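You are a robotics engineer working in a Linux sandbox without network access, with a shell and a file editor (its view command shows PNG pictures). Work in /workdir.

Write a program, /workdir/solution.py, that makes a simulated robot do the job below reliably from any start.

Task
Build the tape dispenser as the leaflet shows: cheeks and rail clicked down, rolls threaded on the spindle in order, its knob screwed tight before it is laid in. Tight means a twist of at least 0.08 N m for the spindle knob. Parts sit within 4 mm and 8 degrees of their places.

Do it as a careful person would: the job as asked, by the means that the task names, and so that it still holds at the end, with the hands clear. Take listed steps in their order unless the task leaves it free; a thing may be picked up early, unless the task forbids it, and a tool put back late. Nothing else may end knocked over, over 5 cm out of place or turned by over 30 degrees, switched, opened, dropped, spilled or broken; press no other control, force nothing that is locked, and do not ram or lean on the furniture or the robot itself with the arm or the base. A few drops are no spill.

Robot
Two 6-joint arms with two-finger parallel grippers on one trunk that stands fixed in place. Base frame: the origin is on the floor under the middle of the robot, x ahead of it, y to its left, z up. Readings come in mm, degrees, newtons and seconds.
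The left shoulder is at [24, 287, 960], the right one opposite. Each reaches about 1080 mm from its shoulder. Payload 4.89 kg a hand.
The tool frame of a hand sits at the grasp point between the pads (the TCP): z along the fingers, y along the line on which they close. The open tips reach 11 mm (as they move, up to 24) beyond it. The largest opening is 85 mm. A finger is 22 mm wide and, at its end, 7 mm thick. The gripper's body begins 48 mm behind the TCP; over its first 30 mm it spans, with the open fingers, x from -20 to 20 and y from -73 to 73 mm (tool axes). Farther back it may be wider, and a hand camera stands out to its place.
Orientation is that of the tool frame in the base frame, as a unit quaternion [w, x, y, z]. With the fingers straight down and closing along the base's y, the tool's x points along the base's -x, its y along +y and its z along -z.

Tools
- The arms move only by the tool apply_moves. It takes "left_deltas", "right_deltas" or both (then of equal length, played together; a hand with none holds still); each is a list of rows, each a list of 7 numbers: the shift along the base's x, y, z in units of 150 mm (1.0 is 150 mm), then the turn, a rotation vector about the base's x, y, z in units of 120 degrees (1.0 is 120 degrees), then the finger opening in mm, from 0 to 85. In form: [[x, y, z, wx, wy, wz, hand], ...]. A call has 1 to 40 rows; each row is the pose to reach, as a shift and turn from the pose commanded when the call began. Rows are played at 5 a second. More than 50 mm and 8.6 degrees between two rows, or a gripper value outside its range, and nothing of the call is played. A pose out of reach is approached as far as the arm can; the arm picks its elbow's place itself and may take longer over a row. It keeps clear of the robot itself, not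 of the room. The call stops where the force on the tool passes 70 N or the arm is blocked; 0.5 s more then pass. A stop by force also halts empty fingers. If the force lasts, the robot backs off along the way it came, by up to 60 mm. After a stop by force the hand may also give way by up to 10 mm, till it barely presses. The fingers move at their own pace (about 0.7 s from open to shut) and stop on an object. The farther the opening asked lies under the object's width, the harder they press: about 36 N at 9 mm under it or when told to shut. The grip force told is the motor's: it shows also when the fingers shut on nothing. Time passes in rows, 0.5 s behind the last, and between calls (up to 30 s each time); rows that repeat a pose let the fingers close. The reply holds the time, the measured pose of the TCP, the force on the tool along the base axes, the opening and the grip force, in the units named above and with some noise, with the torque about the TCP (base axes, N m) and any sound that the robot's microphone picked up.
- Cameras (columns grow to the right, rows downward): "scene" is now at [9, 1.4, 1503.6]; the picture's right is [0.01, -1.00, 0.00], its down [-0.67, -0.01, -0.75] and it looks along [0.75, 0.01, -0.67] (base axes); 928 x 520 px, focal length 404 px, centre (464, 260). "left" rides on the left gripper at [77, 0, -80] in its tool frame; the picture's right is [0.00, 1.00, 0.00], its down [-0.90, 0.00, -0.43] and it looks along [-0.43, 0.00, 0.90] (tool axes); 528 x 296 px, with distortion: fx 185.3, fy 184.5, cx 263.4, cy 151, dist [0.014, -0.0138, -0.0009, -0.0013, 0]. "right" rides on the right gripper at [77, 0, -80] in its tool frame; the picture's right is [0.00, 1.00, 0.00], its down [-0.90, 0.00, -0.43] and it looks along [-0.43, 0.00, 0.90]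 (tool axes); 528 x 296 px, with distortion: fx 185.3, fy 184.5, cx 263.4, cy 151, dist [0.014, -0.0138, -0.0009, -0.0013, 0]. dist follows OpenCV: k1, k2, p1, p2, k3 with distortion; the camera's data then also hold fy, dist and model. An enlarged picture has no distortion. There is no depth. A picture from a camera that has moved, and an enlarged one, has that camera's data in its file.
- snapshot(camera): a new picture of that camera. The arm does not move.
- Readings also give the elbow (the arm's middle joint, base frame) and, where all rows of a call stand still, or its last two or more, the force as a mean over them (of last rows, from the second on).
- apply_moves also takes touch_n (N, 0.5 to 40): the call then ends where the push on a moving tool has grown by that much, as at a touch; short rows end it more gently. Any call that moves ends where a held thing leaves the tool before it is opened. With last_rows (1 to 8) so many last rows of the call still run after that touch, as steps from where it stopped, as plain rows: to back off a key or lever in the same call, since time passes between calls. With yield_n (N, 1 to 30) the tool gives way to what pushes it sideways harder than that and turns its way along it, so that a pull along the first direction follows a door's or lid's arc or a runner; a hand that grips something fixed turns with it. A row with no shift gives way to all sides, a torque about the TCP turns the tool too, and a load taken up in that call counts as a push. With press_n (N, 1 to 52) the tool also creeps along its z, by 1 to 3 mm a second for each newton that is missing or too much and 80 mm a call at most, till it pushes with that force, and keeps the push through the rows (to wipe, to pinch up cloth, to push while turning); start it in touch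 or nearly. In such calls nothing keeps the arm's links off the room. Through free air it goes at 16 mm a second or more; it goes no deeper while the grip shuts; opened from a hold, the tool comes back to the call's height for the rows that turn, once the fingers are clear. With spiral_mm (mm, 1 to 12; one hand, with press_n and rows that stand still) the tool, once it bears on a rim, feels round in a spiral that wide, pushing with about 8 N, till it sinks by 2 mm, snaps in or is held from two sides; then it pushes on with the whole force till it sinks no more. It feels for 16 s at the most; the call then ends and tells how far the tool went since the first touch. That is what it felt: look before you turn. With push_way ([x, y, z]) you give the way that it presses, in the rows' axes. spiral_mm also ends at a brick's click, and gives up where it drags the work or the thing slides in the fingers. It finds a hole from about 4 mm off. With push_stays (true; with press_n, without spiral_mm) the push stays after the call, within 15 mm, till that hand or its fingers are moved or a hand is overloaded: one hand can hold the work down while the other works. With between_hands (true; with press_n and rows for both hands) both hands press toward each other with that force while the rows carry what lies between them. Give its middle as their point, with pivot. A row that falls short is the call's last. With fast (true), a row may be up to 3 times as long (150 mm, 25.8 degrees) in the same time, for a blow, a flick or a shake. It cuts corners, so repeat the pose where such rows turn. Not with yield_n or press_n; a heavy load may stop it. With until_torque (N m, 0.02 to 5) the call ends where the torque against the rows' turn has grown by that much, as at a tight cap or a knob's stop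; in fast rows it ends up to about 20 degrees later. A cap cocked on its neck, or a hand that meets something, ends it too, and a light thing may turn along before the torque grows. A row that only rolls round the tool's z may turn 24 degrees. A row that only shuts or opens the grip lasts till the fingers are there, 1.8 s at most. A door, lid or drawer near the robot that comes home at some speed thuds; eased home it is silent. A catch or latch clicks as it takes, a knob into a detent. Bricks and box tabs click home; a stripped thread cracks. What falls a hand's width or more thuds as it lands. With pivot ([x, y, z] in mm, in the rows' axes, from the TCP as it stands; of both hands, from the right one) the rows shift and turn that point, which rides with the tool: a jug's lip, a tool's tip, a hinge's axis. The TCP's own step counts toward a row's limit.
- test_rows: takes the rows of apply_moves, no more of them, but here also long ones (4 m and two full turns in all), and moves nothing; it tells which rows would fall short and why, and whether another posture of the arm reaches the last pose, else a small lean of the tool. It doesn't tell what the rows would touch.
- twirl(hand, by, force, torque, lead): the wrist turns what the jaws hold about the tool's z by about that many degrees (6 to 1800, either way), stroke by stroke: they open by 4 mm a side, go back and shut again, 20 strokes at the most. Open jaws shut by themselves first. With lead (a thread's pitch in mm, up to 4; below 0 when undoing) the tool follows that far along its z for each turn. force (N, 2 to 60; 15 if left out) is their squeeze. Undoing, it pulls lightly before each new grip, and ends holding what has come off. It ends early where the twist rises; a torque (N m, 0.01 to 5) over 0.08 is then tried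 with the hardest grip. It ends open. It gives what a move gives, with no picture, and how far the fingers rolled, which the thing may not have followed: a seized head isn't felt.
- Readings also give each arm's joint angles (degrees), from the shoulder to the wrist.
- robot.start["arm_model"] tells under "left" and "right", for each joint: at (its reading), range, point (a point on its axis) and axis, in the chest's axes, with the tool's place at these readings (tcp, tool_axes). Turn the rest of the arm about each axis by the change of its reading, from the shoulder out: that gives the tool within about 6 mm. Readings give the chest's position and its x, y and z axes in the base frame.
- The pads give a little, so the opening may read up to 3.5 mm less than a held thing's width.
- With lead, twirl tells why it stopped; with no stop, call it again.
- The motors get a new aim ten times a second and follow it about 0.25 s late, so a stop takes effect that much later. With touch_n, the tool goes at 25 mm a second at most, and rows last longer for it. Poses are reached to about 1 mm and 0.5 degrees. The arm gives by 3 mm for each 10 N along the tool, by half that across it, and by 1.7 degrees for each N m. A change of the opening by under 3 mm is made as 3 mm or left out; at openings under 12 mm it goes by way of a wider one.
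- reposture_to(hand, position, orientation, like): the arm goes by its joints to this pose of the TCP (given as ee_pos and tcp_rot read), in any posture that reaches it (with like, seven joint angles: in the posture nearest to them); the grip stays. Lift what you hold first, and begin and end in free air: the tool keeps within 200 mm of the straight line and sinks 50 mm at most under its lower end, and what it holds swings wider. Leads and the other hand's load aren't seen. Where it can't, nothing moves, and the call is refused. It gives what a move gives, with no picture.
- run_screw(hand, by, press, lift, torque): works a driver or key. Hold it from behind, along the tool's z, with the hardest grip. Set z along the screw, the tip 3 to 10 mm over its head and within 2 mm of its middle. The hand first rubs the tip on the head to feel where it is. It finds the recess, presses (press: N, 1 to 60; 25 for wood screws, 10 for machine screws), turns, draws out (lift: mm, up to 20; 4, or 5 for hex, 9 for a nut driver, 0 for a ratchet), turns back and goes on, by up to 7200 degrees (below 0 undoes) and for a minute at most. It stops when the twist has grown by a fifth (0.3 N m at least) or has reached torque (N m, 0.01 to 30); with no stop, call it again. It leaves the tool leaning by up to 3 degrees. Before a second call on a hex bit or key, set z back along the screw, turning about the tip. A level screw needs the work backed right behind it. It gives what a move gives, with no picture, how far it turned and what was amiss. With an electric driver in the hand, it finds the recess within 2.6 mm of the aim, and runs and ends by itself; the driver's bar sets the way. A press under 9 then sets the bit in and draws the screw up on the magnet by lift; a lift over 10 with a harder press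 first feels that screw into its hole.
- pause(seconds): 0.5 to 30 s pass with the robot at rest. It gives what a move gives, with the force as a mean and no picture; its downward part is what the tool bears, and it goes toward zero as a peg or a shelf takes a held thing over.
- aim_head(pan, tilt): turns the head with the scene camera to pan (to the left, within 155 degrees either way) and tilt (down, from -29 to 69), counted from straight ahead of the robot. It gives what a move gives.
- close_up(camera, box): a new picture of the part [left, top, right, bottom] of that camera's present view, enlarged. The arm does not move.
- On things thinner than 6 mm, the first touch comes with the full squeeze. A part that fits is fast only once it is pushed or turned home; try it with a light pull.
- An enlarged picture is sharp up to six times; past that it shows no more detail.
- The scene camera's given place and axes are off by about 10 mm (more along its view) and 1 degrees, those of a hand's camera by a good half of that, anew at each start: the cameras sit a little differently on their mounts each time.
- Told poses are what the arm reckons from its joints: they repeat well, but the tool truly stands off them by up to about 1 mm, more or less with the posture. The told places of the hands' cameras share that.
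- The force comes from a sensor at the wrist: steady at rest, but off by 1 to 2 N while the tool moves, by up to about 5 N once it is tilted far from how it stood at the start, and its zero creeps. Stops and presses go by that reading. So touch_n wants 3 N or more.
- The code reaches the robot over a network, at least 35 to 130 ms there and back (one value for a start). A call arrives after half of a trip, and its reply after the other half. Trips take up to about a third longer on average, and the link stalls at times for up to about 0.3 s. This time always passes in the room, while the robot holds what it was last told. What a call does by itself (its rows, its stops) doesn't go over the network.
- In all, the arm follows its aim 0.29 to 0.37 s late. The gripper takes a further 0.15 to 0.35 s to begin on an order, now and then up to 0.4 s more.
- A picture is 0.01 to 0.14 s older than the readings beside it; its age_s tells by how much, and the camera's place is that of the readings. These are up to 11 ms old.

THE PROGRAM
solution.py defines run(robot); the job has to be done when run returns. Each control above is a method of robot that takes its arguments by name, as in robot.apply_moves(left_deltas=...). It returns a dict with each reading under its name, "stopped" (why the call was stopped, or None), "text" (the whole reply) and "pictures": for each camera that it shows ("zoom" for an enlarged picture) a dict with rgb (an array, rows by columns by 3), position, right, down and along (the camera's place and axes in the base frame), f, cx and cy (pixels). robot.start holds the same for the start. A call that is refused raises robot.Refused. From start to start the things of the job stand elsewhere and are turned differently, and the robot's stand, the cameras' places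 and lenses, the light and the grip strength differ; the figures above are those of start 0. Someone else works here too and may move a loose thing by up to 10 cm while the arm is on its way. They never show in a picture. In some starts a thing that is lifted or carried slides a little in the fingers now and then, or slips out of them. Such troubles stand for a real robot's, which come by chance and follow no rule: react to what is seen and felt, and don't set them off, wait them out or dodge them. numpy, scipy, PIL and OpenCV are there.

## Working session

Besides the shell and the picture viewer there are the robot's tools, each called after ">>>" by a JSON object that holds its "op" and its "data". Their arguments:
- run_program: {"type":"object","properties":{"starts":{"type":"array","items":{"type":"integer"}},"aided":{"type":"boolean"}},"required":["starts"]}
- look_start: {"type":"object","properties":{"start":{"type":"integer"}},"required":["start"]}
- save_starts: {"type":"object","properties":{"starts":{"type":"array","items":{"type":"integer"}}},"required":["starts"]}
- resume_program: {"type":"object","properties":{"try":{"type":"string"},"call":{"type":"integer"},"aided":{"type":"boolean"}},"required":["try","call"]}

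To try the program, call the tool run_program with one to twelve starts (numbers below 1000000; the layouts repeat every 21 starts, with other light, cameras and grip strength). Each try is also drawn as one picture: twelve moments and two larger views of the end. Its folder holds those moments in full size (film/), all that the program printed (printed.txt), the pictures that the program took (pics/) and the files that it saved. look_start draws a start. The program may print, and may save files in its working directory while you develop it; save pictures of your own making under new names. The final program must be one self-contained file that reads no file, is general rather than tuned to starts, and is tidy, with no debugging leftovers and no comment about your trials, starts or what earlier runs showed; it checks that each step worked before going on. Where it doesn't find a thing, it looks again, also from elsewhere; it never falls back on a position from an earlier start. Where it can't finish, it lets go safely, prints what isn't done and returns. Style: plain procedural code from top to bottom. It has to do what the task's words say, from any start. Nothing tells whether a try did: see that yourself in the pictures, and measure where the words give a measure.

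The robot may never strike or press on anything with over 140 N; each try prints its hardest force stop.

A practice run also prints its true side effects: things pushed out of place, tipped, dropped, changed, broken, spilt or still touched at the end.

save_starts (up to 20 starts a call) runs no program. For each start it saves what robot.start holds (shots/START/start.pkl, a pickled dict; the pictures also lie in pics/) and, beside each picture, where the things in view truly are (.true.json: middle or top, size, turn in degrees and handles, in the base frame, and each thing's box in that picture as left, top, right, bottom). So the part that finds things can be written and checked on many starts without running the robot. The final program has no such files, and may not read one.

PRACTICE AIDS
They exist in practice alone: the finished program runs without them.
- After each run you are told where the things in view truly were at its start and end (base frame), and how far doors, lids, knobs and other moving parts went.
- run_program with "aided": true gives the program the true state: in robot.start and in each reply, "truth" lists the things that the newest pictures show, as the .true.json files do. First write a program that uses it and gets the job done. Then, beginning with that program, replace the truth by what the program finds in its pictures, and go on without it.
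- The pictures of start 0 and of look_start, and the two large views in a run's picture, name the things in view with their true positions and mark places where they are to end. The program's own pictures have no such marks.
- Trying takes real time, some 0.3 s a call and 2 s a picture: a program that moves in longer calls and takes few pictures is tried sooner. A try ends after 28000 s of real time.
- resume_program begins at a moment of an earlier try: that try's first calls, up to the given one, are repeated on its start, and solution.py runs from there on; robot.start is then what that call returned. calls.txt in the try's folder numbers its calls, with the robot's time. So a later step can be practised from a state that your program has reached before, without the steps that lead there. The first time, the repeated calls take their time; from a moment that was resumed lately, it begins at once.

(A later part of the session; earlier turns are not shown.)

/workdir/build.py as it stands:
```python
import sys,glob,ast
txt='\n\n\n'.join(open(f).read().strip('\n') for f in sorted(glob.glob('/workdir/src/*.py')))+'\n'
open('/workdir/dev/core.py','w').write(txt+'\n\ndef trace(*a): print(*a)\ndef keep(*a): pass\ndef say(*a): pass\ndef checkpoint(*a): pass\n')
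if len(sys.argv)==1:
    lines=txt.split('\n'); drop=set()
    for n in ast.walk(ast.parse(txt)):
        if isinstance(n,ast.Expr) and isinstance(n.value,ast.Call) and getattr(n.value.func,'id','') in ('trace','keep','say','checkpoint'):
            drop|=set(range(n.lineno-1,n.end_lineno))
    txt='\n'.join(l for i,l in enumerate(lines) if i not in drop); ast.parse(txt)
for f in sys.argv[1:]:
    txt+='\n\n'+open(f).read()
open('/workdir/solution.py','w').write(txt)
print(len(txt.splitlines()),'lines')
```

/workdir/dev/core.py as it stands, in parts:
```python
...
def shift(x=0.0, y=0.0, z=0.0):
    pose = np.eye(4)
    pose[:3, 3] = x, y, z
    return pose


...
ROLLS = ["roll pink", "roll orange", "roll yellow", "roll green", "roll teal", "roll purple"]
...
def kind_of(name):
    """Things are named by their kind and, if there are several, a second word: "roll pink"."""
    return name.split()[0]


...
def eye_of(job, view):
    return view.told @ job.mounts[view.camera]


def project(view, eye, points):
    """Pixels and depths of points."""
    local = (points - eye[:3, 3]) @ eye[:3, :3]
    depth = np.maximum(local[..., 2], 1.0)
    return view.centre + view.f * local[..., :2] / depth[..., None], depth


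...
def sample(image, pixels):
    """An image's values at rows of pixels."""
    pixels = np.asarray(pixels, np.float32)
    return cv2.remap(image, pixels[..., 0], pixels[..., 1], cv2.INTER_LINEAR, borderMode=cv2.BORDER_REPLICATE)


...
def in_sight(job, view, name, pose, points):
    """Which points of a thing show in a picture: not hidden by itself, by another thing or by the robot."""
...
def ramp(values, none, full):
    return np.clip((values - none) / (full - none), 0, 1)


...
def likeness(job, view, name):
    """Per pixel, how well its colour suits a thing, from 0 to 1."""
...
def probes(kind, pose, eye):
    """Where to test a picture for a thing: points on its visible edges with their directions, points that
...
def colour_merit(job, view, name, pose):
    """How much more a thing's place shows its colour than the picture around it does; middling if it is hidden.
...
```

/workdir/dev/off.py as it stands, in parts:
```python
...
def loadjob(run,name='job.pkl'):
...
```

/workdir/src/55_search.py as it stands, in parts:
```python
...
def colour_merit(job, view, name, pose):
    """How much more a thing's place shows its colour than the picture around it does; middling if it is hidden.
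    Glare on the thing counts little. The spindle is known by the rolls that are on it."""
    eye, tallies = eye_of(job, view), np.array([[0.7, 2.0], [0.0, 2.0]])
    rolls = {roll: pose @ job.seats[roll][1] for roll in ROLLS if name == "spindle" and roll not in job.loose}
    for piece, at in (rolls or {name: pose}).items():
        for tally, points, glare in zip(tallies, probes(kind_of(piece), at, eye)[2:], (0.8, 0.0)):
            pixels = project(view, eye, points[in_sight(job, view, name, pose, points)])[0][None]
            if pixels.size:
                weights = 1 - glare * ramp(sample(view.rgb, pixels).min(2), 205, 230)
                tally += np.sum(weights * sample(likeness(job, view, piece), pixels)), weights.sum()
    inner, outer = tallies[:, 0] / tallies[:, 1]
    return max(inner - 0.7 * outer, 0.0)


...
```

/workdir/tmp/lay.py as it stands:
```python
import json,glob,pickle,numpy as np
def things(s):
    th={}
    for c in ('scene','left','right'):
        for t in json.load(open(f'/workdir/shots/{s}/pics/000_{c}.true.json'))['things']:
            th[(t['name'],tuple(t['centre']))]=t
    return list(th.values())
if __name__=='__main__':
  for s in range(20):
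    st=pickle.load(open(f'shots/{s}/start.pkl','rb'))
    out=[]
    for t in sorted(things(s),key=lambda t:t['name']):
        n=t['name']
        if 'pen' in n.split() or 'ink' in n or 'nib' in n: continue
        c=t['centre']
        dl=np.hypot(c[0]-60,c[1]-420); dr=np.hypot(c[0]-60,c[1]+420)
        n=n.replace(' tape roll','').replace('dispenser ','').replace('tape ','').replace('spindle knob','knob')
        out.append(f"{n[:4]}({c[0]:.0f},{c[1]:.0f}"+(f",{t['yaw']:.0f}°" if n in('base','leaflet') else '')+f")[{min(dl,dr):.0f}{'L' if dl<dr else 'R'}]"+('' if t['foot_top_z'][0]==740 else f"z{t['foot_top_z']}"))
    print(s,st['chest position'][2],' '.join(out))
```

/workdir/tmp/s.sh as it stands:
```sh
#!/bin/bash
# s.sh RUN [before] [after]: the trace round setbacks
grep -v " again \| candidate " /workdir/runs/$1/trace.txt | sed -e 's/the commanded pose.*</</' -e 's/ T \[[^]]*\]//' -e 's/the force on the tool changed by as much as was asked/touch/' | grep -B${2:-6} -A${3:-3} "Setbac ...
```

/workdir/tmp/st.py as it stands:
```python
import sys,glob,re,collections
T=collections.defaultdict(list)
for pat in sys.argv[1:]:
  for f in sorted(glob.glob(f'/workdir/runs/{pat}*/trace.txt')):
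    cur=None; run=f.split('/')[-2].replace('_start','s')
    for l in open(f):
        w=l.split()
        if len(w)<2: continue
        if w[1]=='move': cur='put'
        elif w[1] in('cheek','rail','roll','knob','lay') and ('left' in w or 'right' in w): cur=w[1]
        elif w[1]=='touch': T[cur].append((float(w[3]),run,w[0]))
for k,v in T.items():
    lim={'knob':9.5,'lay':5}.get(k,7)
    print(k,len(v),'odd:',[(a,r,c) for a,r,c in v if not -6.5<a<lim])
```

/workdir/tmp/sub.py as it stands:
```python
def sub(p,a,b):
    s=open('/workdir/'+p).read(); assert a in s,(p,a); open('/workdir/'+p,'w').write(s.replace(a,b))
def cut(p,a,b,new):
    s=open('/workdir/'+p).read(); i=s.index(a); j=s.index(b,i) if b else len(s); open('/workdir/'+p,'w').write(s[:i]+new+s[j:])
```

View /workdir/tmp/m.png

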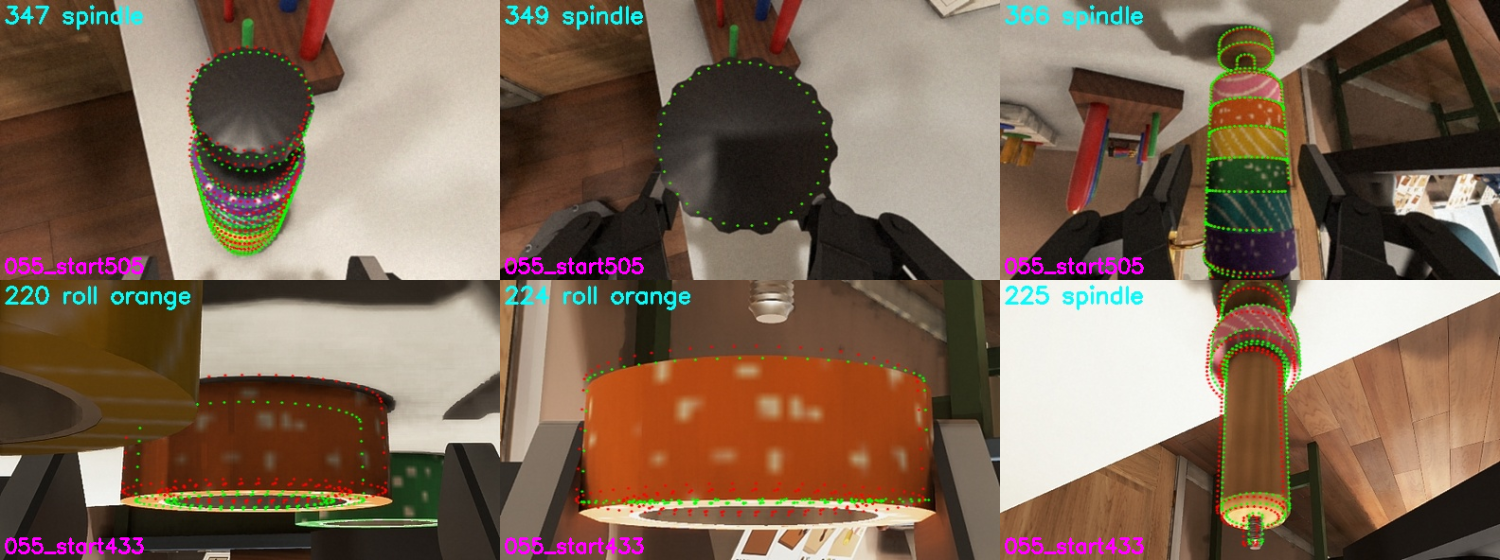

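>>> {"op": "run_program", "data": {"starts": [518,519,521,528,531,543]}}

```text
start 518: the program ran to its end; ended at 1100 s after 387 calls; force stops 0; side effects: none; picture: runs/056_start518/film.png
truly, at the start (base frame, mm): dispenser base middle [900.0, 70.0, 755.0], turned -93.0 degrees; tape spindle middle [728.0, 102.0, 809.0], turned 65.0 degrees; pink tape roll middle [838.0, -81.0, 747.0], turned 173.0 degrees; orange tape roll middle [700.0, -190.0, 747.0], turned -173.0 degrees; yellow tape roll middle [918.0, -174.0, 747.0], turned -132.0 degrees; green tape roll middle [744.0, 200.0, 747.0], turned 112.0 degrees; teal tape roll middle [788.0, -164.0, 747.0], turned -166.0 degrees; purple tape roll middle [704.0, 21.0, 747.0], turned 13.0 degrees; dispenser cheek middle [722.0, -84.0, 747.0], turned 8.0 degrees; dispenser cheek middle [737.0, 288.0, 747.0], turned 61.0 degrees; tape rail middle [853.0, 310.0, 747.0], turned -28.0 degrees; spindle knob middle [788.0, 2.0, 756.0], turned -112.0 degrees; red pen barrel middle [755.0, 400.0, 805.0], turned 180.0 degrees; green ink cartridge middle [705.0, 400.0, 775.0], turned -180.0 degrees; blue pen barrel middle [755.0, 450.0, 805.0], turned 180.0 degrees; red ink cartridge middle [705.0, 450.0, 775.0], turned -180.0 degrees
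truly, at the end (base frame, mm): dispenser base middle [900.0, 71.0, 755.0], turned -93.0 degrees; tape spindle middle [910.0, 81.0, 797.0], turned 177.0 degrees; pink tape roll middle [911.0, 109.0, 796.0], turned -3.0 degrees; orange tape roll middle [911.0, 94.0, 796.0], turned -3.0 degrees; yellow tape roll middle [910.0, 77.0, 796.0], turned -3.0 degrees; green tape roll middle [909.0, 62.0, 796.0], turned 176.0 degrees; teal tape roll middle [908.0, 47.0, 796.0], turned -3.0 degrees; purple tape roll middle [907.0, 31.0, 796.0], turned 177.0 degrees; dispenser cheek middle [913.0, 129.0, 787.0], turned 87.0 degrees; dispenser cheek middle [907.0, 11.0, 787.0], turned 87.0 degrees; tape rail middle [867.0, 72.0, 773.0], turned -93.0 degrees; spindle knob middle [906.0, 7.0, 797.0], turned -3.0 degrees
Setback: the left arm was stopped: stopped in row 9 (left hand): the held thing left the tool; the commanded pose is now the measured one.
The tape dispenser is built.

start 519: the program ran to its end; ended at 1003 s after 340 calls; force stops 0; side effects: none; picture: runs/056_start519/film.png
truly, at the start (base frame, mm): dispenser base middle [900.0, 60.0, 755.0], turned -90.0 degrees; tape spindle middle [812.0, 258.0, 809.0], turned -103.0 degrees; pink tape roll middle [839.0, -184.0, 747.0], turned 66.0 degrees; orange tape roll middle [683.0, -39.0, 747.0], turned 90.0 degrees; yellow tape roll middle [780.0, -106.0, 747.0], turned -140.0 degrees; green tape roll middle [753.0, -185.0, 747.0], turned -134.0 degrees; teal tape roll middle [796.0, -19.0, 747.0], turned -39.0 degrees; purple tape roll middle [909.0, -106.0, 747.0], turned -58.0 degrees; dispenser cheek middle [923.0, 243.0, 747.0], turned -146.0 degrees; dispenser cheek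 middle [839.0, 353.0, 747.0], turned 122.0 degrees; tape rail middle [934.0, 348.0, 747.0], turned -111.0 degrees; spindle knob middle [782.0, 88.0, 756.0], turned -48.0 degrees; green ink cartridge middle [705.0, 400.0, 775.0], turned 180.0 degrees; red pen barrel middle [755.0, 400.0, 805.0], turned 180.0 degrees; red ink cartridge middle [705.0, 450.0, 775.0], turned 180.0 degrees; blue pen barrel middle [755.0, 450.0, 805.0], turned 180.0 degrees
truly, at the end (base frame, mm): dispenser base middle [898.0, 59.0, 755.0], turned -89.0 degrees; tape spindle middle [908.0, 70.0, 797.0], turned 1.0 degrees; pink tape roll middle [907.0, 98.0, 796.0], turned 1.0 degrees; orange tape roll middle [907.0, 83.0, 796.0], turned 1.0 degrees; yellow tape roll middle [908.0, 66.0, 796.0], turned 1.0 degrees; green tape roll middle [908.0, 51.0, 796.0], turned 179.0 degrees; teal tape roll middle [908.0, 36.0, 796.0], turned -180.0 degrees; purple tape roll middle [908.0, 20.0, 796.0], turned -179.0 degrees; dispenser cheek middle [908.0, 119.0, 787.0], turned 90.0 degrees; dispenser cheek middle [909.0, 1.0, 787.0], turned 91.0 degrees; tape rail middle [865.0, 59.0, 773.0], turned 91.0 degrees; spindle knob middle [909.0, -4.0, 797.0], turned -179.0 degrees
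The tape dispenser is built.

start 521: the program ran to its end; ended at 1075 s after 376 calls; force stops 0; side effects: none; picture: runs/056_start521/film.png
truly, at the start (base frame, mm): dispenser base middle [950.0, -40.0, 755.0], turned -90.0 degrees; tape spindle middle [720.0, 10.0, 809.0], turned 49.0 degrees; pink tape roll middle [742.0, -67.0, 747.0], turned -150.0 degrees; orange tape roll middle [828.0, -170.0, 747.0], turned 134.0 degrees; yellow tape roll middle [955.0, -291.0, 747.0], turned -109.0 degrees; green tape roll middle [866.0, -67.0, 747.0], turned -85.0 degrees; teal tape roll middle [841.0, -285.0, 747.0], turned 69.0 degrees; purple tape roll middle [729.0, -253.0, 747.0], turned -87.0 degrees; dispenser cheek middle [904.0, 107.0, 747.0], turned 126.0 degrees; dispenser cheek middle [925.0, 216.0, 747.0], turned 73.0 degrees; tape rail middle [763.0, 130.0, 747.0], turned 74.0 degrees; spindle knob middle [802.0, 18.0, 756.0], turned 25.0 degrees; green ink cartridge middle [755.0, 300.0, 775.0], turned 180.0 degrees; red pen barrel middle [805.0, 300.0, 805.0], turned 180.0 degrees; red ink cartridge middle [755.0, 350.0, 775.0], turned 180.0 degrees; blue pen barrel middle [805.0, 350.0, 805.0], turned 180.0 degrees
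truly, at the end (base frame, mm): dispenser base middle [913.0, -57.0, 755.0], turned -89.0 degrees; tape spindle middle [923.0, -46.0, 797.0], turned -179.0 degrees; pink tape roll middle [922.0, -17.0, 796.0], turned 1.0 degrees; orange tape roll middle [922.0, -32.0, 796.0], turned 1.0 degrees; yellow tape roll middle [923.0, -50.0, 796.0], turned 0.0 degrees; green tape roll middle [923.0, -65.0, 796.0], turned -179.0 degrees; teal tape roll middle [923.0, -80.0, 797.0], turned -180.0 degrees; purple tape roll middle [923.0, -96.0, 796.0], turned -180.0 degrees; dispenser cheek middle [923.0, 2.0, 787.0], turned 91.0 degrees; dispenser cheek middle [924.0, -116.0, 787.0], turned 90.0 degrees; tape rail middle [880.0, -58.0, 773.0], turned 91.0 degrees; spindle knob middle [923.0, -120.0, 797.0], turned 1.0 degrees
The tape dispenser is built.

start 528: the program ran to its end; ended at 975 s after 348 calls; force stops 0; side effects: none; picture: runs/056_start528/film.png
truly, at the start (base frame, mm): dispenser base middle [702.0, -65.0, 755.0], turned -143.0 degrees; tape spindle middle [645.0, 143.0, 809.0], turned 173.0 degrees; pink tape roll middle [624.0, 29.0, 747.0], turned -99.0 degrees; orange tape roll middle [514.0, -217.0, 747.0], turned 117.0 degrees; yellow tape roll middle [615.0, -306.0, 747.0], turned 77.0 degrees; green tape roll middle [513.0, -77.0, 747.0], turned -141.0 degrees; teal tape roll middle [357.0, -87.0, 747.0], turned -27.0 degrees; purple tape roll middle [589.0, -186.0, 747.0], turned 131.0 degrees; dispenser cheek middle [716.0, 256.0, 747.0], turned -111.0 degrees; dispenser cheek middle [787.0, 190.0, 747.0], turned 43.0 degrees; tape rail middle [801.0, 68.0, 747.0], turned -69.0 degrees; spindle knob middle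 [886.0, 89.0, 756.0], turned 57.0 degrees; leaflet middle [856.0, -159.0, 873.0], turned -134.0 degrees; red pen barrel middle [852.0, 279.0, 805.0], turned 135.0 degrees
truly, at the end (base frame, mm): dispenser base middle [702.0, -66.0, 755.0], turned -143.0 degrees; tape spindle middle [716.0, -67.0, 797.0], turned -53.0 degrees; pink tape roll middle [739.0, -49.0, 796.0], turned -54.0 degrees; orange tape roll middle [727.0, -58.0, 796.0], turned -53.0 degrees; yellow tape roll middle [713.0, -69.0, 796.0], turned -52.0 degrees; green tape roll middle [701.0, -78.0, 796.0], turned -53.0 degrees; teal tape roll middle [689.0, -87.0, 796.0], turned 127.0 degrees; purple tape roll middle [677.0, -97.0, 796.0], turned -53.0 degrees; dispenser cheek middle [660.0, -109.0, 787.0], turned 36.0 degrees; dispenser cheek middle [755.0, -38.0, 787.0], turned 37.0 degrees; tape rail middle [682.0, -39.0, 773.0], turned -143.0 degrees; spindle knob middle [657.0, -111.0, 797.0], turned -53.0 degrees
The tape dispenser is built.

start 531: the program ran to its end; ended at 1113 s after 376 calls; force stops 0; side effects: none; picture: runs/056_start531/film.png
truly, at the start (base frame, mm): dispenser base middle [671.0, -1.0, 755.0], turned -136.0 degrees; tape spindle middle [785.0, 122.0, 809.0], turned -61.0 degrees; pink tape roll middle [374.0, 37.0, 747.0], turned -136.0 degrees; orange tape roll middle [366.0, -44.0, 747.0], turned 37.0 degrees; yellow tape roll middle [505.0, -182.0, 747.0], turned 92.0 degrees; green tape roll middle [509.0, -47.0, 747.0], turned 150.0 degrees; teal tape roll middle [470.0, 56.0, 747.0], turned -8.0 degrees; purple tape roll middle [564.0, -140.0, 747.0], turned 141.0 degrees; dispenser cheek middle [886.0, 197.0,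 747.0], turned 44.0 degrees; dispenser cheek middle [523.0, 195.0, 747.0], turned 169.0 degrees; tape rail middle [575.0, 47.0, 747.0], turned 48.0 degrees; spindle knob middle [623.0, 156.0, 756.0], turned -26.0 degrees; red pen barrel middle [781.0, 350.0, 805.0], turned 135.0 degrees; blue pen barrel middle [817.0, 385.0, 805.0], turned 135.0 degrees; green ink cartridge middle [746.0, 385.0, 775.0], turned 135.0 degrees; leaflet middle [773.0, -123.0, 873.0], turned -135.0 degrees
truly, at the end (base frame, mm): dispenser base middle [672.0, -1.0, 755.0], turned -136.0 degrees; tape spindle middle [688.0, 0.0, 797.0], turned -46.0 degrees; pink tape roll middle [708.0, 20.0, 796.0], turned 134.0 degrees; orange tape roll middle [697.0, 9.0, 796.0], turned -46.0 degrees; yellow tape roll middle [686.0, -1.0, 796.0], turned 134.0 degrees; green tape roll middle [674.0, -13.0, 796.0], turned 134.0 degrees; teal tape roll middle [662.0, -24.0, 796.0], turned -46.0 degrees; purple tape roll middle [652.0, -34.0, 796.0], turned 134.0 degrees; dispenser cheek middle [722.0, 32.0, 787.0], turned 44.0 degrees; dispenser cheek middle [637.0, -49.0, 787.0], turned 44.0 degrees; tape rail middle [649.0, 22.0, 773.0], turned -136.0 degrees; spindle knob middle [634.0, -51.0, 797.0], turned -46.0 degrees
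Setback: the spindle is not where it was.
The tape dispenser is built.

start 543: the program ran to its end; ended at 1005 s after 352 calls; force stops 0; side effects: none; picture: runs/056_start543/film.png
truly, at the start (base frame, mm): dispenser base middle [658.0, 77.0, 755.0], turned -134.0 degrees; tape spindle middle [608.0, 163.0, 809.0], turned -156.0 degrees; pink tape roll middle [411.0, 21.0, 747.0], turned 149.0 degrees; orange tape roll middle [574.0, -211.0, 747.0], turned 76.0 degrees; yellow tape roll middle [464.0, -72.0, 747.0], turned -123.0 degrees; green tape roll middle [541.0, -10.0, 747.0], turned -118.0 degrees; teal tape roll middle [500.0, 144.0, 747.0], turned -130.0 degrees; purple tape roll middle [478.0, 58.0, 747.0], turned -77.0 degrees; dispenser cheek middle [644.0, 310.0, 747.0], turned 153.0 degrees; dispenser cheek middle [530.0, 244.0, 747.0], turned -119.0 degrees; tape rail middle [830.0, 319.0, 747.0], turned -126.0 degrees; spindle knob middle [778.0, 181.0, 756.0], turned -92.0 degrees; red pen barrel middle [781.0, 421.0, 805.0], turned 135.0 degrees; green ink cartridge middle [746.0, 456.0, 775.0], turned 135.0 degrees; blue pen barrel middle [817.0, 456.0, 805.0], turned 135.0 degrees; leaflet middle [789.0, -29.0, 873.0], turned -136.0 degrees
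truly, at the end (base frame, mm): dispenser base middle [658.0, 75.0, 755.0], turned -134.0 degrees; tape spindle middle [673.0, 77.0, 797.0], turned 136.0 degrees; pink tape roll middle [693.0, 98.0, 796.0], turned 136.0 degrees; orange tape roll middle [682.0, 87.0, 796.0], turned 136.0 degrees; yellow tape roll middle [670.0, 74.0, 796.0], turned -44.0 degrees; green tape roll middle [660.0, 63.0, 796.0], turned -44.0 degrees; teal tape roll middle [649.0, 52.0, 796.0], turned -44.0 degrees; purple tape roll middle [639.0, 42.0, 796.0], turned -44.0 degrees; dispenser cheek middle [624.0, 26.0, 787.0], turned -134.0 degrees; dispenser cheek middle [706.0, 111.0, 787.0], turned 46.0 degrees; tape rail middle [634.0, 98.0, 773.0], turned 46.0 degrees; spindle knob middle [622.0, 24.0, 797.0], turned -44.0 degrees
Setback: the cheek one is not where it was.
The tape dispenser is built.
```

```bash
cd /workdir && bash tmp/s.sh 056_start531 4 4; echo; bash tmp/s.sh 056_start543 4 4; echo; bash tmp/s.sh 056_start518 3 6; python tmp/st.py 055 056
```

```text
330 ===== screw the knob tight robot time 932.3 cpu 134
335 cradle [[36.5, -252.5, 62.9], [-82.0, -252.5, -55.6]]
335 lay in right 45 0.7
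337 look spindle [-1.3  0.3] [0.78 0.8 ]
339 Setback the spindle is not where it was < lay_in take reach_for look_again find_in
350 found spindle [504. 173. 740.] 0.37
351 cradle [[36.5, -252.5, 63.4], [-82.0, -252.5, -55.1]]
351 lay in left 90 0.9
354 look spindle [-6.1 -0.1] [0.24 0.83]

31 comfort 1.0
31 ===== have the base within reach robot time 128.3 cpu 93
34 cheek one right 0 0.98
37 look cheek one [-0.4 -0.2] [0.77 0.8 ]
39 Setback the cheek one is not where it was < mount set_on_pegs take reach_for look_again find_in
50 found cheek one [755. 302. 747.] 0.46
51 cheek one right 0 1.1
53 look cheek one [-1.1 -0.3] [0.79 0.8 ]
55 look cheek one [0.5 0. ] [0.8 0.8]

231 roll green left 0 0.99
234 look roll green [2.9 0.4] [0.79 0.82]
236 look roll green [2.3 0.3] [0.69 0.81]
239 Setback the left arm was stopped: stopped in row 9 (left hand): the held thing left the tool; < thread_roll bring_down hover_over travel follow
256 found roll green [748. 199. 740.] 0.48
257 roll green left 0 1.22
260 look roll green [ 0.6 -0.1] [0.76 0.8 ]
262 look roll green [ 2.  -0.8] [0.7  0.81]
266 in hand roll green left 0.64 43.7 [ 1.6  0.7 -1.2 -0.8]
267 look spindle [-1.4  0.4] [0.77 0.8 ]
cheek 19 odd: [(11.8, '055s433', '86'), (11.9, '055s433', '122'), (11.2, '055s505', '67'), (10.2, '055s505', '104'), (10.0, '055s526', '72'), (10.5, '055s526', '109'), (13.3, '056s518', '59'), (11.4, '056s519', '61'), (13.8, '056s519', '97'), (11.0, '056s521', '91'), (9.7, '056s521', '127'), (11.4, '056s528', '59'), (10.8, '056s528', '95'), (15.0, '056s531', '59'), (11.5, '056s531', '71'), (14.1, '056s531', '108'), (11.4, '056s543', '78'), (13.2, '056s543', '115')]
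rail 10 odd: [(10.5, '055s433', '164'), (10.1, '055s433', '178'), (9.6, '055s505', '145'), (9.5, '055s526', '151'), (10.8, '056s518', '138'), (9.8, '056s519', '140'), (8.6, '056s521', '167'), (10.7, '056s528', '135'), (11.3, '056s531', '151'), (8.7, '056s543', '157')]
roll 54 odd: [(54.6, '055s433', '229')]
put 3 odd: []
knob 9 odd: []
lay 18 odd: [(15.9, '055s433', '402')]
```

```bash
cd /workdir && python tmp/st.py 039 040 | cut -c1-400; grep -n "PEG_HEIGHT\b.*=" src/*.py | head -2; sed -n '/^5[0-9] \|^6[0-9] \|^7[0-9] /p' runs/056_start531/trace.txt | grep -v " again " | sed -e 's/ T \[[^]]*\]//' | cut -c1-170;  sed -n '/^16[0-9] \|^17[0-9] \|^18[0-3] /p' runs/055_start433/trace.txt | grep -v " again " | sed -e 's/ T \[[^]]*\]//' | cut -c1-170
```

```text
cheek 24 odd: [(9.6, '039s109', '59'), (9.9, '039s109', '129'), (11.3, '039s203', '60'), (11.0, '039s203', '98'), (11.3, '039s215', '59'), (12.8, '039s215', '98'), (10.2, '039s228', '58'), (9.0, '039s233', '60'), (9.4, '039s233', '110'), (14.4, '040s302', '59'), (9.2, '040s304', '98'), (9.8, '040s305', '94')]
put 3 odd: []
rail 12 odd: [(10.1, '039s109', '170'), (9.0, '039s203', '139'), (10.1, '039s215', '140'), (9.2, '039s228', '149'), (8.7, '039s233', '150'), (8.8, '039s240', '157'), (7.8, '040s301', '144'), (11.4, '040s302', '136'), (9.7, '040s304', '139'), (8.4, '040s305', '135'), (9.2, '040s307', '135'), (9.0, '040s309', '161')]
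roll 77 odd: [(93.7, '040s302', '202'), (94.3, '040s302', '214'), (94.0, '040s302', '226'), (31.2, '040s302', '400')]
knob 12 odd: []
lay 28 odd: [(12.4, '039s233', '339'), (28.4, '040s304', '346'), (30.5, '040s304', '350'), (31.4, '040s304', '354'), (33.1, '040s304', '358'), (33.2, '040s304', '362'), (28.2, '040s304', '374'), (29.6, '040s304', '378'), (31.4, '040s304', '382'), (30.8, '040s304', '386'), (33.0, '040s304', '390')]
src/20_shapes.py:33:PEG_HEIGHT = 10.5
54 in hand cheek one right 0.62 13.9 [ 0.6  0.1  0.9 -1.1]
55 look base [-1.3  0.6] [0.77 0.8 ]
59 touch True 15.0
62 in hand cheek one right 0.65 13.9 [-0.3  0.3 -0.5 -0.2]
63 look base [ 0.2 -2.8] [0.77 0.82]
67 in hand cheek one left 0.63 13.9 [-0.8  2.9  4.2 -0.4]
67 aside [1.6 2.5 0. ] [ 0.9 -1.  -4.1] -0.85
71 touch True 11.5
72 press 10 F [-2.7, -0.6, 10.3] gap 13.9 
72 pressed to 11.5
73 press 10 F [-0.3, -0.1, 1.6] gap 13.9 the right tool went since the first touch: [1.1, 1.8, -8.7] stopped in row 10 (right hand): it sank and bears again, or is held f
73 pressed to 2.7
74 press 14 F [-3.2, -1.9, 12.2] gap 13.9 
75 press 19 F [-4.0, -2.1, 18.0] gap 13.9 heard: snap
160 look base [ 2.1 -0.1] [0.71 0.81]
164 touch True 10.5
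165 press 11 F [-2.0, -1.0, 9.9] gap 14.0 
165 pressed to 10.6
166 press 11 F [-0.7, -3.3, 10.5] gap 14.0 the right tool went since the first touch: [-0.3, 0.2, -1.1]
166 pressed to 9.4
169 in hand rail right 0.66 14.0 [ 6.8  0.  -2.4 -0.5]
170 look base [0.5 0.3] [0.71 0.8 ]
174 in hand rail left 0.56 14.0 [-1.5  1.5  1.   0.4]
174 aside [1.3 3.3 0. ] [-1.2 -1.2 -1.1] -0.97
178 touch True 10.1
179 press 11 F [-3.3, -1.8, 10.6] gap 14.0 
179 pressed to 9.8
180 press 11 F [0.5, 0.6, 2.8] gap 14.0 the right tool went since the first touch: [-0.7, -0.3, -7.8] stopped in row 10 (right hand): it sank and bears again, or is held 
180 pressed to 2.1
181 press 15 F [-2.8, -1.3, 14.0] gap 14.0 
182 press 20 F [-4.3, -2.1, 19.8] gap 14.0 
183 press 24 F [-4.3, -2.4, 22.9] gap 14.0 heard: snap
```

```bash
cd /workdir && cat > tmp/s4.py <<'EOF'
import sys,re; sys.path.insert(0,'/workdir/dev')
from off import *
import core
core.trace=lambda *a: None
def cm(job, view, name, pose):
    eye, tallies = eye_of(job, view), np.array([[0.7, 2.0], [0.0, 2.0]])
    rolls = {roll: pose @ job.seats[roll][1] for roll in ROLLS+['knob'] if name == "spindle" and roll not in job.loose}
    for piece, at in (rolls or {name: pose}).items():
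        for tally, points, glare in zip(tallies, probes(kind_of(piece), at, eye)[2:], (0.8, 0.0)):
            pixels = project(view, eye, points[in_sight(job, view, name, pose, points)])[0][None]
            if pixels.size:
                weights = 1 - glare * ramp(sample(view.rgb, pixels).min(2), 205, 230)
                tally += np.sum(weights * sample(likeness(job, view, piece), pixels)), weights.sum()
    inner, outer = tallies[:, 0] / tallies[:, 1]
    return max(inner - 0.7 * outer, 0.0)
for run in sys.argv[1:]:
    out=[]
    for f in sorted(glob.glob(f'/workdir/runs/{run}/v*.pkl'))[-14:]:
        j=loadjob(run,f.split('/')[-1]); e=j.extra
        if e['name']=='spindle' and 'knob' not in j.loose:
            v=e['view']; out.append(f"{f[-7:-4]}{e['by'][:1]} {colour_merit(j,v,'spindle',e['after']):.2f}>{cm(j,v,'spindle',e['after']):.2f}"+(f"({cm(j,v,'spindle',e['after']@shift(z=15)):.2f})" if e['by']=='look_at_load' else ''))
    print(run[-3:],' '.join(out))
EOF
python tmp/s4.py $(cd runs; ls -d 055* 056*)
```

```text
433 386f 0.62>0.64 388f 0.72>0.71 393l 0.19>0.70(0.47) 398l 0.40>0.39(0.14) 414f 0.64>0.61
505 347f 0.71>0.73 349f 0.33>0.83 359k 0.71>0.75 360i 0.63>0.66 364f 0.70>0.68 366f 0.66>0.65 370l 0.61>0.61(0.00) 375l 0.61>0.59(0.00) 389f 0.64>0.56
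526 322f 0.75>0.75 324f 0.33>0.78 328l 0.31>0.79(0.34) 333l 0.57>0.53(0.08) 347f 0.66>0.61
518 361f 0.78>0.72 363f 0.67>0.62 367l 0.56>0.54(0.00) 372l 0.57>0.59(0.07) 386f 0.58>0.56
519 314f 0.83>0.75 316f 0.74>0.70 320l 0.66>0.66(0.00) 325l 0.58>0.59(0.19) 339f 0.73>0.69
521 350f 0.72>0.68 352f 0.65>0.64 356l 0.65>0.65(0.00) 361l 0.49>0.51(0.23) 375f 0.75>0.69
528 321f 0.66>0.68 323f 0.33>0.57 327l 0.35>0.71(0.34) 332l 0.70>0.67(0.10) 347f 0.71>0.65
531 337f 0.70>0.68 339f 0.28>0.41 348k 0.55>0.56 349i 0.62>0.64 354f 0.67>0.58 356f 0.63>0.56 360l 0.58>0.58(0.09) 375f 0.67>0.64
543 330f 0.69>0.63 332f 0.66>0.64 336l 0.59>0.61(0.17) 351f 0.73>0.70
```

```bash
cd /workdir && cat > tmp/p1.py <<'EOF'
from sub import *
sub('src/55_search.py','''The spindle is known by the rolls that are on it."""''','''The spindle is known by the rolls and the knob that are on it."""''')
sub('src/55_search.py','''    rolls = {roll: pose @ job.seats[roll][1] for roll in ROLLS if name == "spindle" and roll not in job.loose}
    for piece, at in (rolls or {name: pose}).items():
''','''    pieces = {part: pose @ job.seats[part][1]
              for part in ROLLS + ["knob"] if name == "spindle" and part not in job.loose}
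    for piece, at in (pieces or {name: pose}).items():
''')
EOF
cd tmp && python p1.py && cd .. && python build.py exp/dump.py
```

```text
2504 lines
```

>>> {"op": "run_program", "data": {"starts": [609,611,613,615,618,620]}}

```text
start 609: the program ran to its end; ended at 1623 s after 530 calls; force stops 0; side effects: none; picture: runs/057_start609/film.png
truly, at the start (base frame, mm): dispenser base middle [968.0, 3.0, 755.0], turned -85.0 degrees; tape spindle middle [859.0, 18.0, 809.0], turned -135.0 degrees; pink tape roll middle [912.0, -177.0, 747.0], turned 11.0 degrees; orange tape roll middle [845.0, -69.0, 747.0], turned -108.0 degrees; yellow tape roll middle [940.0, -281.0, 747.0], turned 46.0 degrees; green tape roll middle [759.0, -73.0, 747.0], turned 88.0 degrees; teal tape roll middle [731.0, -244.0, 747.0], turned 18.0 degrees; purple tape roll middle [773.0, -157.0, 747.0], turned -5.0 degrees; dispenser cheek middle [823.0, 139.0, 747.0], turned 111.0 degrees; dispenser cheek middle [770.0, 38.0, 747.0], turned -143.0 degrees; tape rail middle [966.0, 326.0, 747.0], turned 169.0 degrees; spindle knob middle [730.0, 123.0, 756.0], turned -52.0 degrees; green ink cartridge middle [755.0, 350.0, 775.0], turned 180.0 degrees; red pen barrel middle [805.0, 350.0, 805.0], turned 180.0 degrees; red ink cartridge middle [755.0, 400.0, 775.0], turned 180.0 degrees; blue pen barrel middle [805.0, 400.0, 805.0], turned 180.0 degrees
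truly, at the end (base frame, mm): dispenser base middle [967.0, 3.0, 755.0], turned -85.0 degrees; tape spindle middle [759.0, -8.0, 809.0], turned 179.0 degrees; pink tape roll middle [759.0, -8.0, 780.0], turned -43.0 degrees; orange tape roll middle [759.0, -8.0, 795.0], turned -125.0 degrees; yellow tape roll middle [759.0, -8.0, 810.0], turned 105.0 degrees; green tape roll middle [759.0, -8.0, 825.0], turned 89.0 degrees; teal tape roll middle [759.0, -8.0, 840.0], turned 19.0 degrees; purple tape roll middle [759.0, -8.0, 855.0], turned -5.0 degrees; dispenser cheek middle [982.0, -55.0, 787.0], turned 95.0 degrees; dispenser cheek middle [972.0, 62.0, 787.0], turned 95.0 degrees; tape rail middle [935.0, 0.0, 773.0], turned -85.0 degrees; spindle knob middle [759.0, -8.0, 883.0], turned -7.0 degrees
Setback: there is no way to handle the spindle.
Setback: there is no way to handle the spindle.
Setback: there is no way to handle the spindle.
Setback: there is no way to handle the spindle.
Setback: there is no way to handle the spindle.
Not done: lay the spindle in.

start 611: the program ran to its end; ended at 1060 s after 375 calls; force stops 0; side effects: none; picture: runs/057_start611/film.png
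truly, at the start (base frame, mm): dispenser base middle [845.0, -63.0, 755.0], turned 82.0 degrees; tape spindle middle [746.0, -85.0, 809.0], turned 82.0 degrees; pink tape roll middle [1002.0, -243.0, 747.0], turned 35.0 degrees; orange tape roll middle [735.0, 34.0, 747.0], turned -97.0 degrees; yellow tape roll middle [854.0, -236.0, 747.0], turned 73.0 degrees; green tape roll middle [686.0, 137.0, 747.0], turned 39.0 degrees; teal tape roll middle [750.0, -229.0, 747.0], turned 14.0 degrees; purple tape roll middle [672.0, -213.0, 747.0], turned -109.0 degrees; dispenser cheek middle [1044.0, 264.0, 747.0], turned 72.0 degrees; dispenser cheek middle [733.0, 256.0, 747.0], turned -1.0 degrees; tape rail middle [868.0, 183.0, 747.0], turned 109.0 degrees; spindle knob middle [744.0, -157.0, 756.0], turned 40.0 degrees; green ink cartridge middle [705.0, 350.0, 775.0], turned 180.0 degrees; red pen barrel middle [755.0, 350.0, 805.0], turned 180.0 degrees; red ink cartridge middle [705.0, 400.0, 775.0], turned 180.0 degrees; blue pen barrel middle [755.0, 400.0, 805.0], turned 180.0 degrees
truly, at the end (base frame, mm): dispenser base middle [845.0, -62.0, 755.0], turned 82.0 degrees; tape spindle middle [834.0, -72.0, 797.0], turned 172.0 degrees; pink tape roll middle [830.0, -100.0, 796.0], turned 172.0 degrees; orange tape roll middle [832.0, -85.0, 796.0], turned -8.0 degrees; yellow tape roll middle [835.0, -67.0, 796.0], turned 172.0 degrees; green tape roll middle [837.0, -53.0, 796.0], turned 172.0 degrees; teal tape roll middle [839.0, -38.0, 796.0], turned 172.0 degrees; purple tape roll middle [841.0, -23.0, 796.0], turned -8.0 degrees; dispenser cheek middle [843.0, -3.0, 787.0], turned -98.0 degrees; dispenser cheek middle [827.0, -119.0, 787.0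], turned -98.0 degrees; tape rail middle [878.0, -67.0, 773.0], turned 82.0 degrees; spindle knob middle [844.0, 1.0, 797.0], turned 172.0 degrees; green ink cartridge middle [705.0, 350.0, 775.0], turned 180.0 degrees
The tape dispenser is built.

start 613: the program ran to its end; ended at 1022 s after 350 calls; force stops 0; side effects: none; picture: runs/057_start613/film.png
truly, at the start (base frame, mm): dispenser base middle [863.0, 118.0, 755.0], turned -90.0 degrees; tape spindle middle [834.0, 276.0, 809.0], turned -180.0 degrees; pink tape roll middle [875.0, -154.0, 747.0], turned 85.0 degrees; orange tape roll middle [740.0, 47.0, 747.0], turned -75.0 degrees; yellow tape roll middle [907.0, -62.0, 747.0], turned -139.0 degrees; green tape roll middle [824.0, -20.0, 747.0], turned 171.0 degrees; teal tape roll middle [796.0, -118.0, 747.0], turned 54.0 degrees; purple tape roll middle [727.0, -31.0, 747.0], turned 42.0 degrees; dispenser cheek middle [920.0, 313.0, 747.0], turned -64.0 degrees; dispenser cheek middle [695.0, 133.0, 747.0], turned 157.0 degrees; tape rail middle [697.0, 210.0, 747.0], turned 164.0 degrees; spindle knob middle [837.0, 385.0, 756.0], turned 58.0 degrees; red pen barrel middle [755.0, 450.0, 805.0], turned 180.0 degrees; green ink cartridge middle [705.0, 450.0, 775.0], turned 180.0 degrees; blue pen barrel middle [755.0, 500.0, 805.0], turned 180.0 degrees; red ink cartridge middle [705.0, 500.0, 775.0], turned 180.0 degrees
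truly, at the end (base frame, mm): dispenser base middle [863.0, 118.0, 755.0], turned -90.0 degrees; tape spindle middle [873.0, 130.0, 797.0], turned 0.0 degrees; pink tape roll middle [873.0, 159.0, 796.0], turned 0.0 degrees; orange tape roll middle [873.0, 144.0, 796.0], turned 180.0 degrees; yellow tape roll middle [873.0, 126.0, 796.0], turned 179.0 degrees; green tape roll middle [873.0, 111.0, 796.0], turned 0.0 degrees; teal tape roll middle [873.0, 96.0, 796.0], turned 0.0 degrees; purple tape roll middle [873.0, 81.0, 796.0], turned 0.0 degrees; dispenser cheek middle [874.0, 177.0, 787.0], turned 90.0 degrees; dispenser cheek middle [873.0, 59.0, 787.0], turned 89.0 degrees; tape rail middle [830.0, 119.0, 773.0], turned -90.0 degrees; spindle knob middle [873.0, 57.0, 797.0], turned 0.0 degrees
The tape dispenser is built.

start 615: the program ran to its end; ended at 1115 s after 374 calls; force stops 0; side effects: none; picture: runs/057_start615/film.png
truly, at the start (base frame, mm): dispenser base middle [671.0, -1.0, 755.0], turned -136.0 degrees; tape spindle middle [785.0, 122.0, 809.0], turned -61.0 degrees; pink tape roll middle [374.0, 37.0, 747.0], turned -136.0 degrees; orange tape roll middle [366.0, -44.0, 747.0], turned 37.0 degrees; yellow tape roll middle [505.0, -182.0, 747.0], turned 92.0 degrees; green tape roll middle [509.0, -47.0, 747.0], turned 150.0 degrees; teal tape roll middle [470.0, 56.0, 747.0], turned -8.0 degrees; purple tape roll middle [564.0, -140.0, 747.0], turned 141.0 degrees; dispenser cheek middle [886.0, 197.0, 747.0], turned 44.0 degrees; dispenser cheek middle [523.0, 195.0, 747.0], turned 169.0 degrees; tape rail middle [575.0, 47.0, 747.0], turned 48.0 degrees; spindle knob middle [623.0, 156.0,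 756.0], turned -26.0 degrees; leaflet middle [773.0, -123.0, 873.0], turned -135.0 degrees; red pen barrel middle [781.0, 350.0, 805.0], turned 135.0 degrees; green ink cartridge middle [746.0, 385.0, 775.0], turned 135.0 degrees; blue pen barrel middle [817.0, 385.0, 805.0], turned 135.0 degrees
truly, at the end (base frame, mm): dispenser base middle [671.0, -1.0, 755.0], turned -137.0 degrees; tape spindle middle [687.0, 0.0, 797.0], turned -47.0 degrees; pink tape roll middle [708.0, 19.0, 796.0], turned -47.0 degrees; orange tape roll middle [697.0, 9.0, 796.0], turned 133.0 degrees; yellow tape roll middle [685.0, -2.0, 796.0], turned -47.0 degrees; green tape roll middle [673.0, -14.0, 796.0], turned -47.0 degrees; teal tape roll middle [662.0, -24.0, 796.0], turned 133.0 degrees; purple tape roll middle [651.0, -34.0, 796.0], turned -47.0 degrees; dispenser cheek middle [635.0, -49.0, 787.0], turned 43.0 degrees; dispenser cheek middle [721.0, 32.0, 787.0], turned 43.0 degrees; tape rail middle [648.0, 23.0, 773.0], turned -137.0 degrees; spindle knob middle [633.0, -51.0, 797.0], turned 133.0 degrees
The tape dispenser is built.

start 618: the program ran to its end; ended at 1224 s after 392 calls; force stops 0; side effects: none; picture: runs/057_start618/film.png
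truly, at the start (base frame, mm): dispenser base middle [919.0, 29.0, 755.0], turned -95.0 degrees; tape spindle middle [807.0, 11.0, 809.0], turned -120.0 degrees; pink tape roll middle [686.0, -164.0, 747.0], turned 62.0 degrees; orange tape roll middle [783.0, -79.0, 747.0], turned -137.0 degrees; yellow tape roll middle [887.0, -165.0, 747.0], turned -28.0 degrees; green tape roll middle [812.0, -183.0, 747.0], turned -162.0 degrees; teal tape roll middle [674.0, 117.0, 747.0], turned 76.0 degrees; purple tape roll middle [679.0, -77.0, 747.0], turned -102.0 degrees; dispenser cheek middle [833.0, 321.0, 747.0], turned 44.0 degrees; dispenser cheek middle [765.0, 143.0, 747.0], turned -93.0 degrees; tape rail middle [877.0, 203.0, 747.0], turned 116.0 degrees; spindle knob middle [676.0, 9.0, 756.0], turned -145.0 degrees; red pen barrel middle [755.0, 400.0, 805.0], turned 180.0 degrees; green ink cartridge middle [705.0, 400.0, 775.0], turned 180.0 degrees; blue pen barrel middle [755.0, 450.0, 805.0], turned 180.0 degrees; red ink cartridge middle [705.0, 450.0, 775.0], turned 180.0 degrees
truly, at the end (base frame, mm): dispenser base middle [919.0, 30.0, 755.0], turned -95.0 degrees; tape spindle middle [929.0, 41.0, 797.0], turned -6.0 degrees; pink tape roll middle [932.0, 69.0, 796.0], turned 174.0 degrees; orange tape roll middle [931.0, 54.0, 796.0], turned -6.0 degrees; yellow tape roll middle [929.0, 37.0, 796.0], turned 174.0 degrees; green tape roll middle [927.0, 22.0, 796.0], turned -5.0 degrees; teal tape roll middle [926.0, 7.0, 796.0], turned 174.0 degrees; purple tape roll middle [924.0, -9.0, 796.0], turned -6.0 degrees; dispenser cheek middle [923.0, -30.0, 787.0], turned 85.0 degrees; dispenser cheek middle [934.0, 88.0, 787.0], turned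 84.0 degrees; tape rail middle [886.0, 33.0, 773.0], turned -95.0 degrees; spindle knob middle [922.0, -32.0, 797.0], turned -6.0 degrees
Setback: the right arm was stopped: stopped in row 23 (right hand): the held thing left the tool; the commanded pose is now the measured one.
The tape dispenser is built.

start 620: the program ran to its end; ended at 1049 s after 361 calls; force stops 0; side effects: none; picture: runs/057_start620/film.png
truly, at the start (base frame, mm): dispenser base middle [899.0, -15.0, 755.0], turned -101.0 degrees; tape spindle middle [775.0, -110.0, 809.0], turned -101.0 degrees; pink tape roll middle [713.0, -14.0, 747.0], turned -58.0 degrees; orange tape roll middle [913.0, -183.0, 747.0], turned -11.0 degrees; yellow tape roll middle [936.0, -271.0, 747.0], turned -153.0 degrees; green tape roll middle [797.0, -215.0, 747.0], turned 155.0 degrees; teal tape roll middle [831.0, -291.0, 747.0], turned 123.0 degrees; purple tape roll middle [682.0, -249.0, 747.0], turned 83.0 degrees; dispenser cheek middle [837.0, 154.0, 747.0], turned -153.0 degrees; dispenser cheek middle [931.0, 232.0, 747.0], turned 69.0 degrees; tape rail middle [685.0, 84.0, 747.0], turned -56.0 degrees; spindle knob middle [787.0, 77.0, 756.0], turned -1.0 degrees; red pen barrel middle [755.0, 300.0, 805.0], turned 180.0 degrees; green ink cartridge middle [705.0, 300.0, 775.0], turned 180.0 degrees; blue pen barrel middle [755.0, 350.0, 805.0], turned 180.0 degrees; red ink cartridge middle [705.0, 350.0, 775.0], turned 180.0 degrees
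truly, at the end (base frame, mm): dispenser base middle [898.0, -15.0, 755.0], turned -102.0 degrees; tape spindle middle [909.0, -8.0, 797.0], turned -12.0 degrees; pink tape roll middle [915.0, 20.0, 796.0], turned 169.0 degrees; orange tape roll middle [912.0, 5.0, 796.0], turned 168.0 degrees; yellow tape roll middle [909.0, -10.0, 796.0], turned -12.0 degrees; green tape roll middle [906.0, -25.0, 796.0], turned -12.0 degrees; teal tape roll middle [902.0, -42.0, 796.0], turned -12.0 degrees; purple tape roll middle [899.0, -57.0, 796.0], turned -9.0 degrees; dispenser cheek middle [920.0, 40.0, 787.0], turned 78.0 degrees; dispenser cheek middle [895.0, -75.0, 787.0], turned 78.0 degrees; tape rail middle [865.0, -9.0, 773.0], turned -102.0 degrees; spindle knob middle [894.0, -80.0, 797.0], turned 168.0 degrees; red ink cartridge middle [705.0, 350.0, 775.0], turned 180.0 degrees; green ink cartridge middle [705.0, 300.0, 775.0], turned 180.0 degrees
Setback: the rail is not where it was.
The tape dispenser is built.
```

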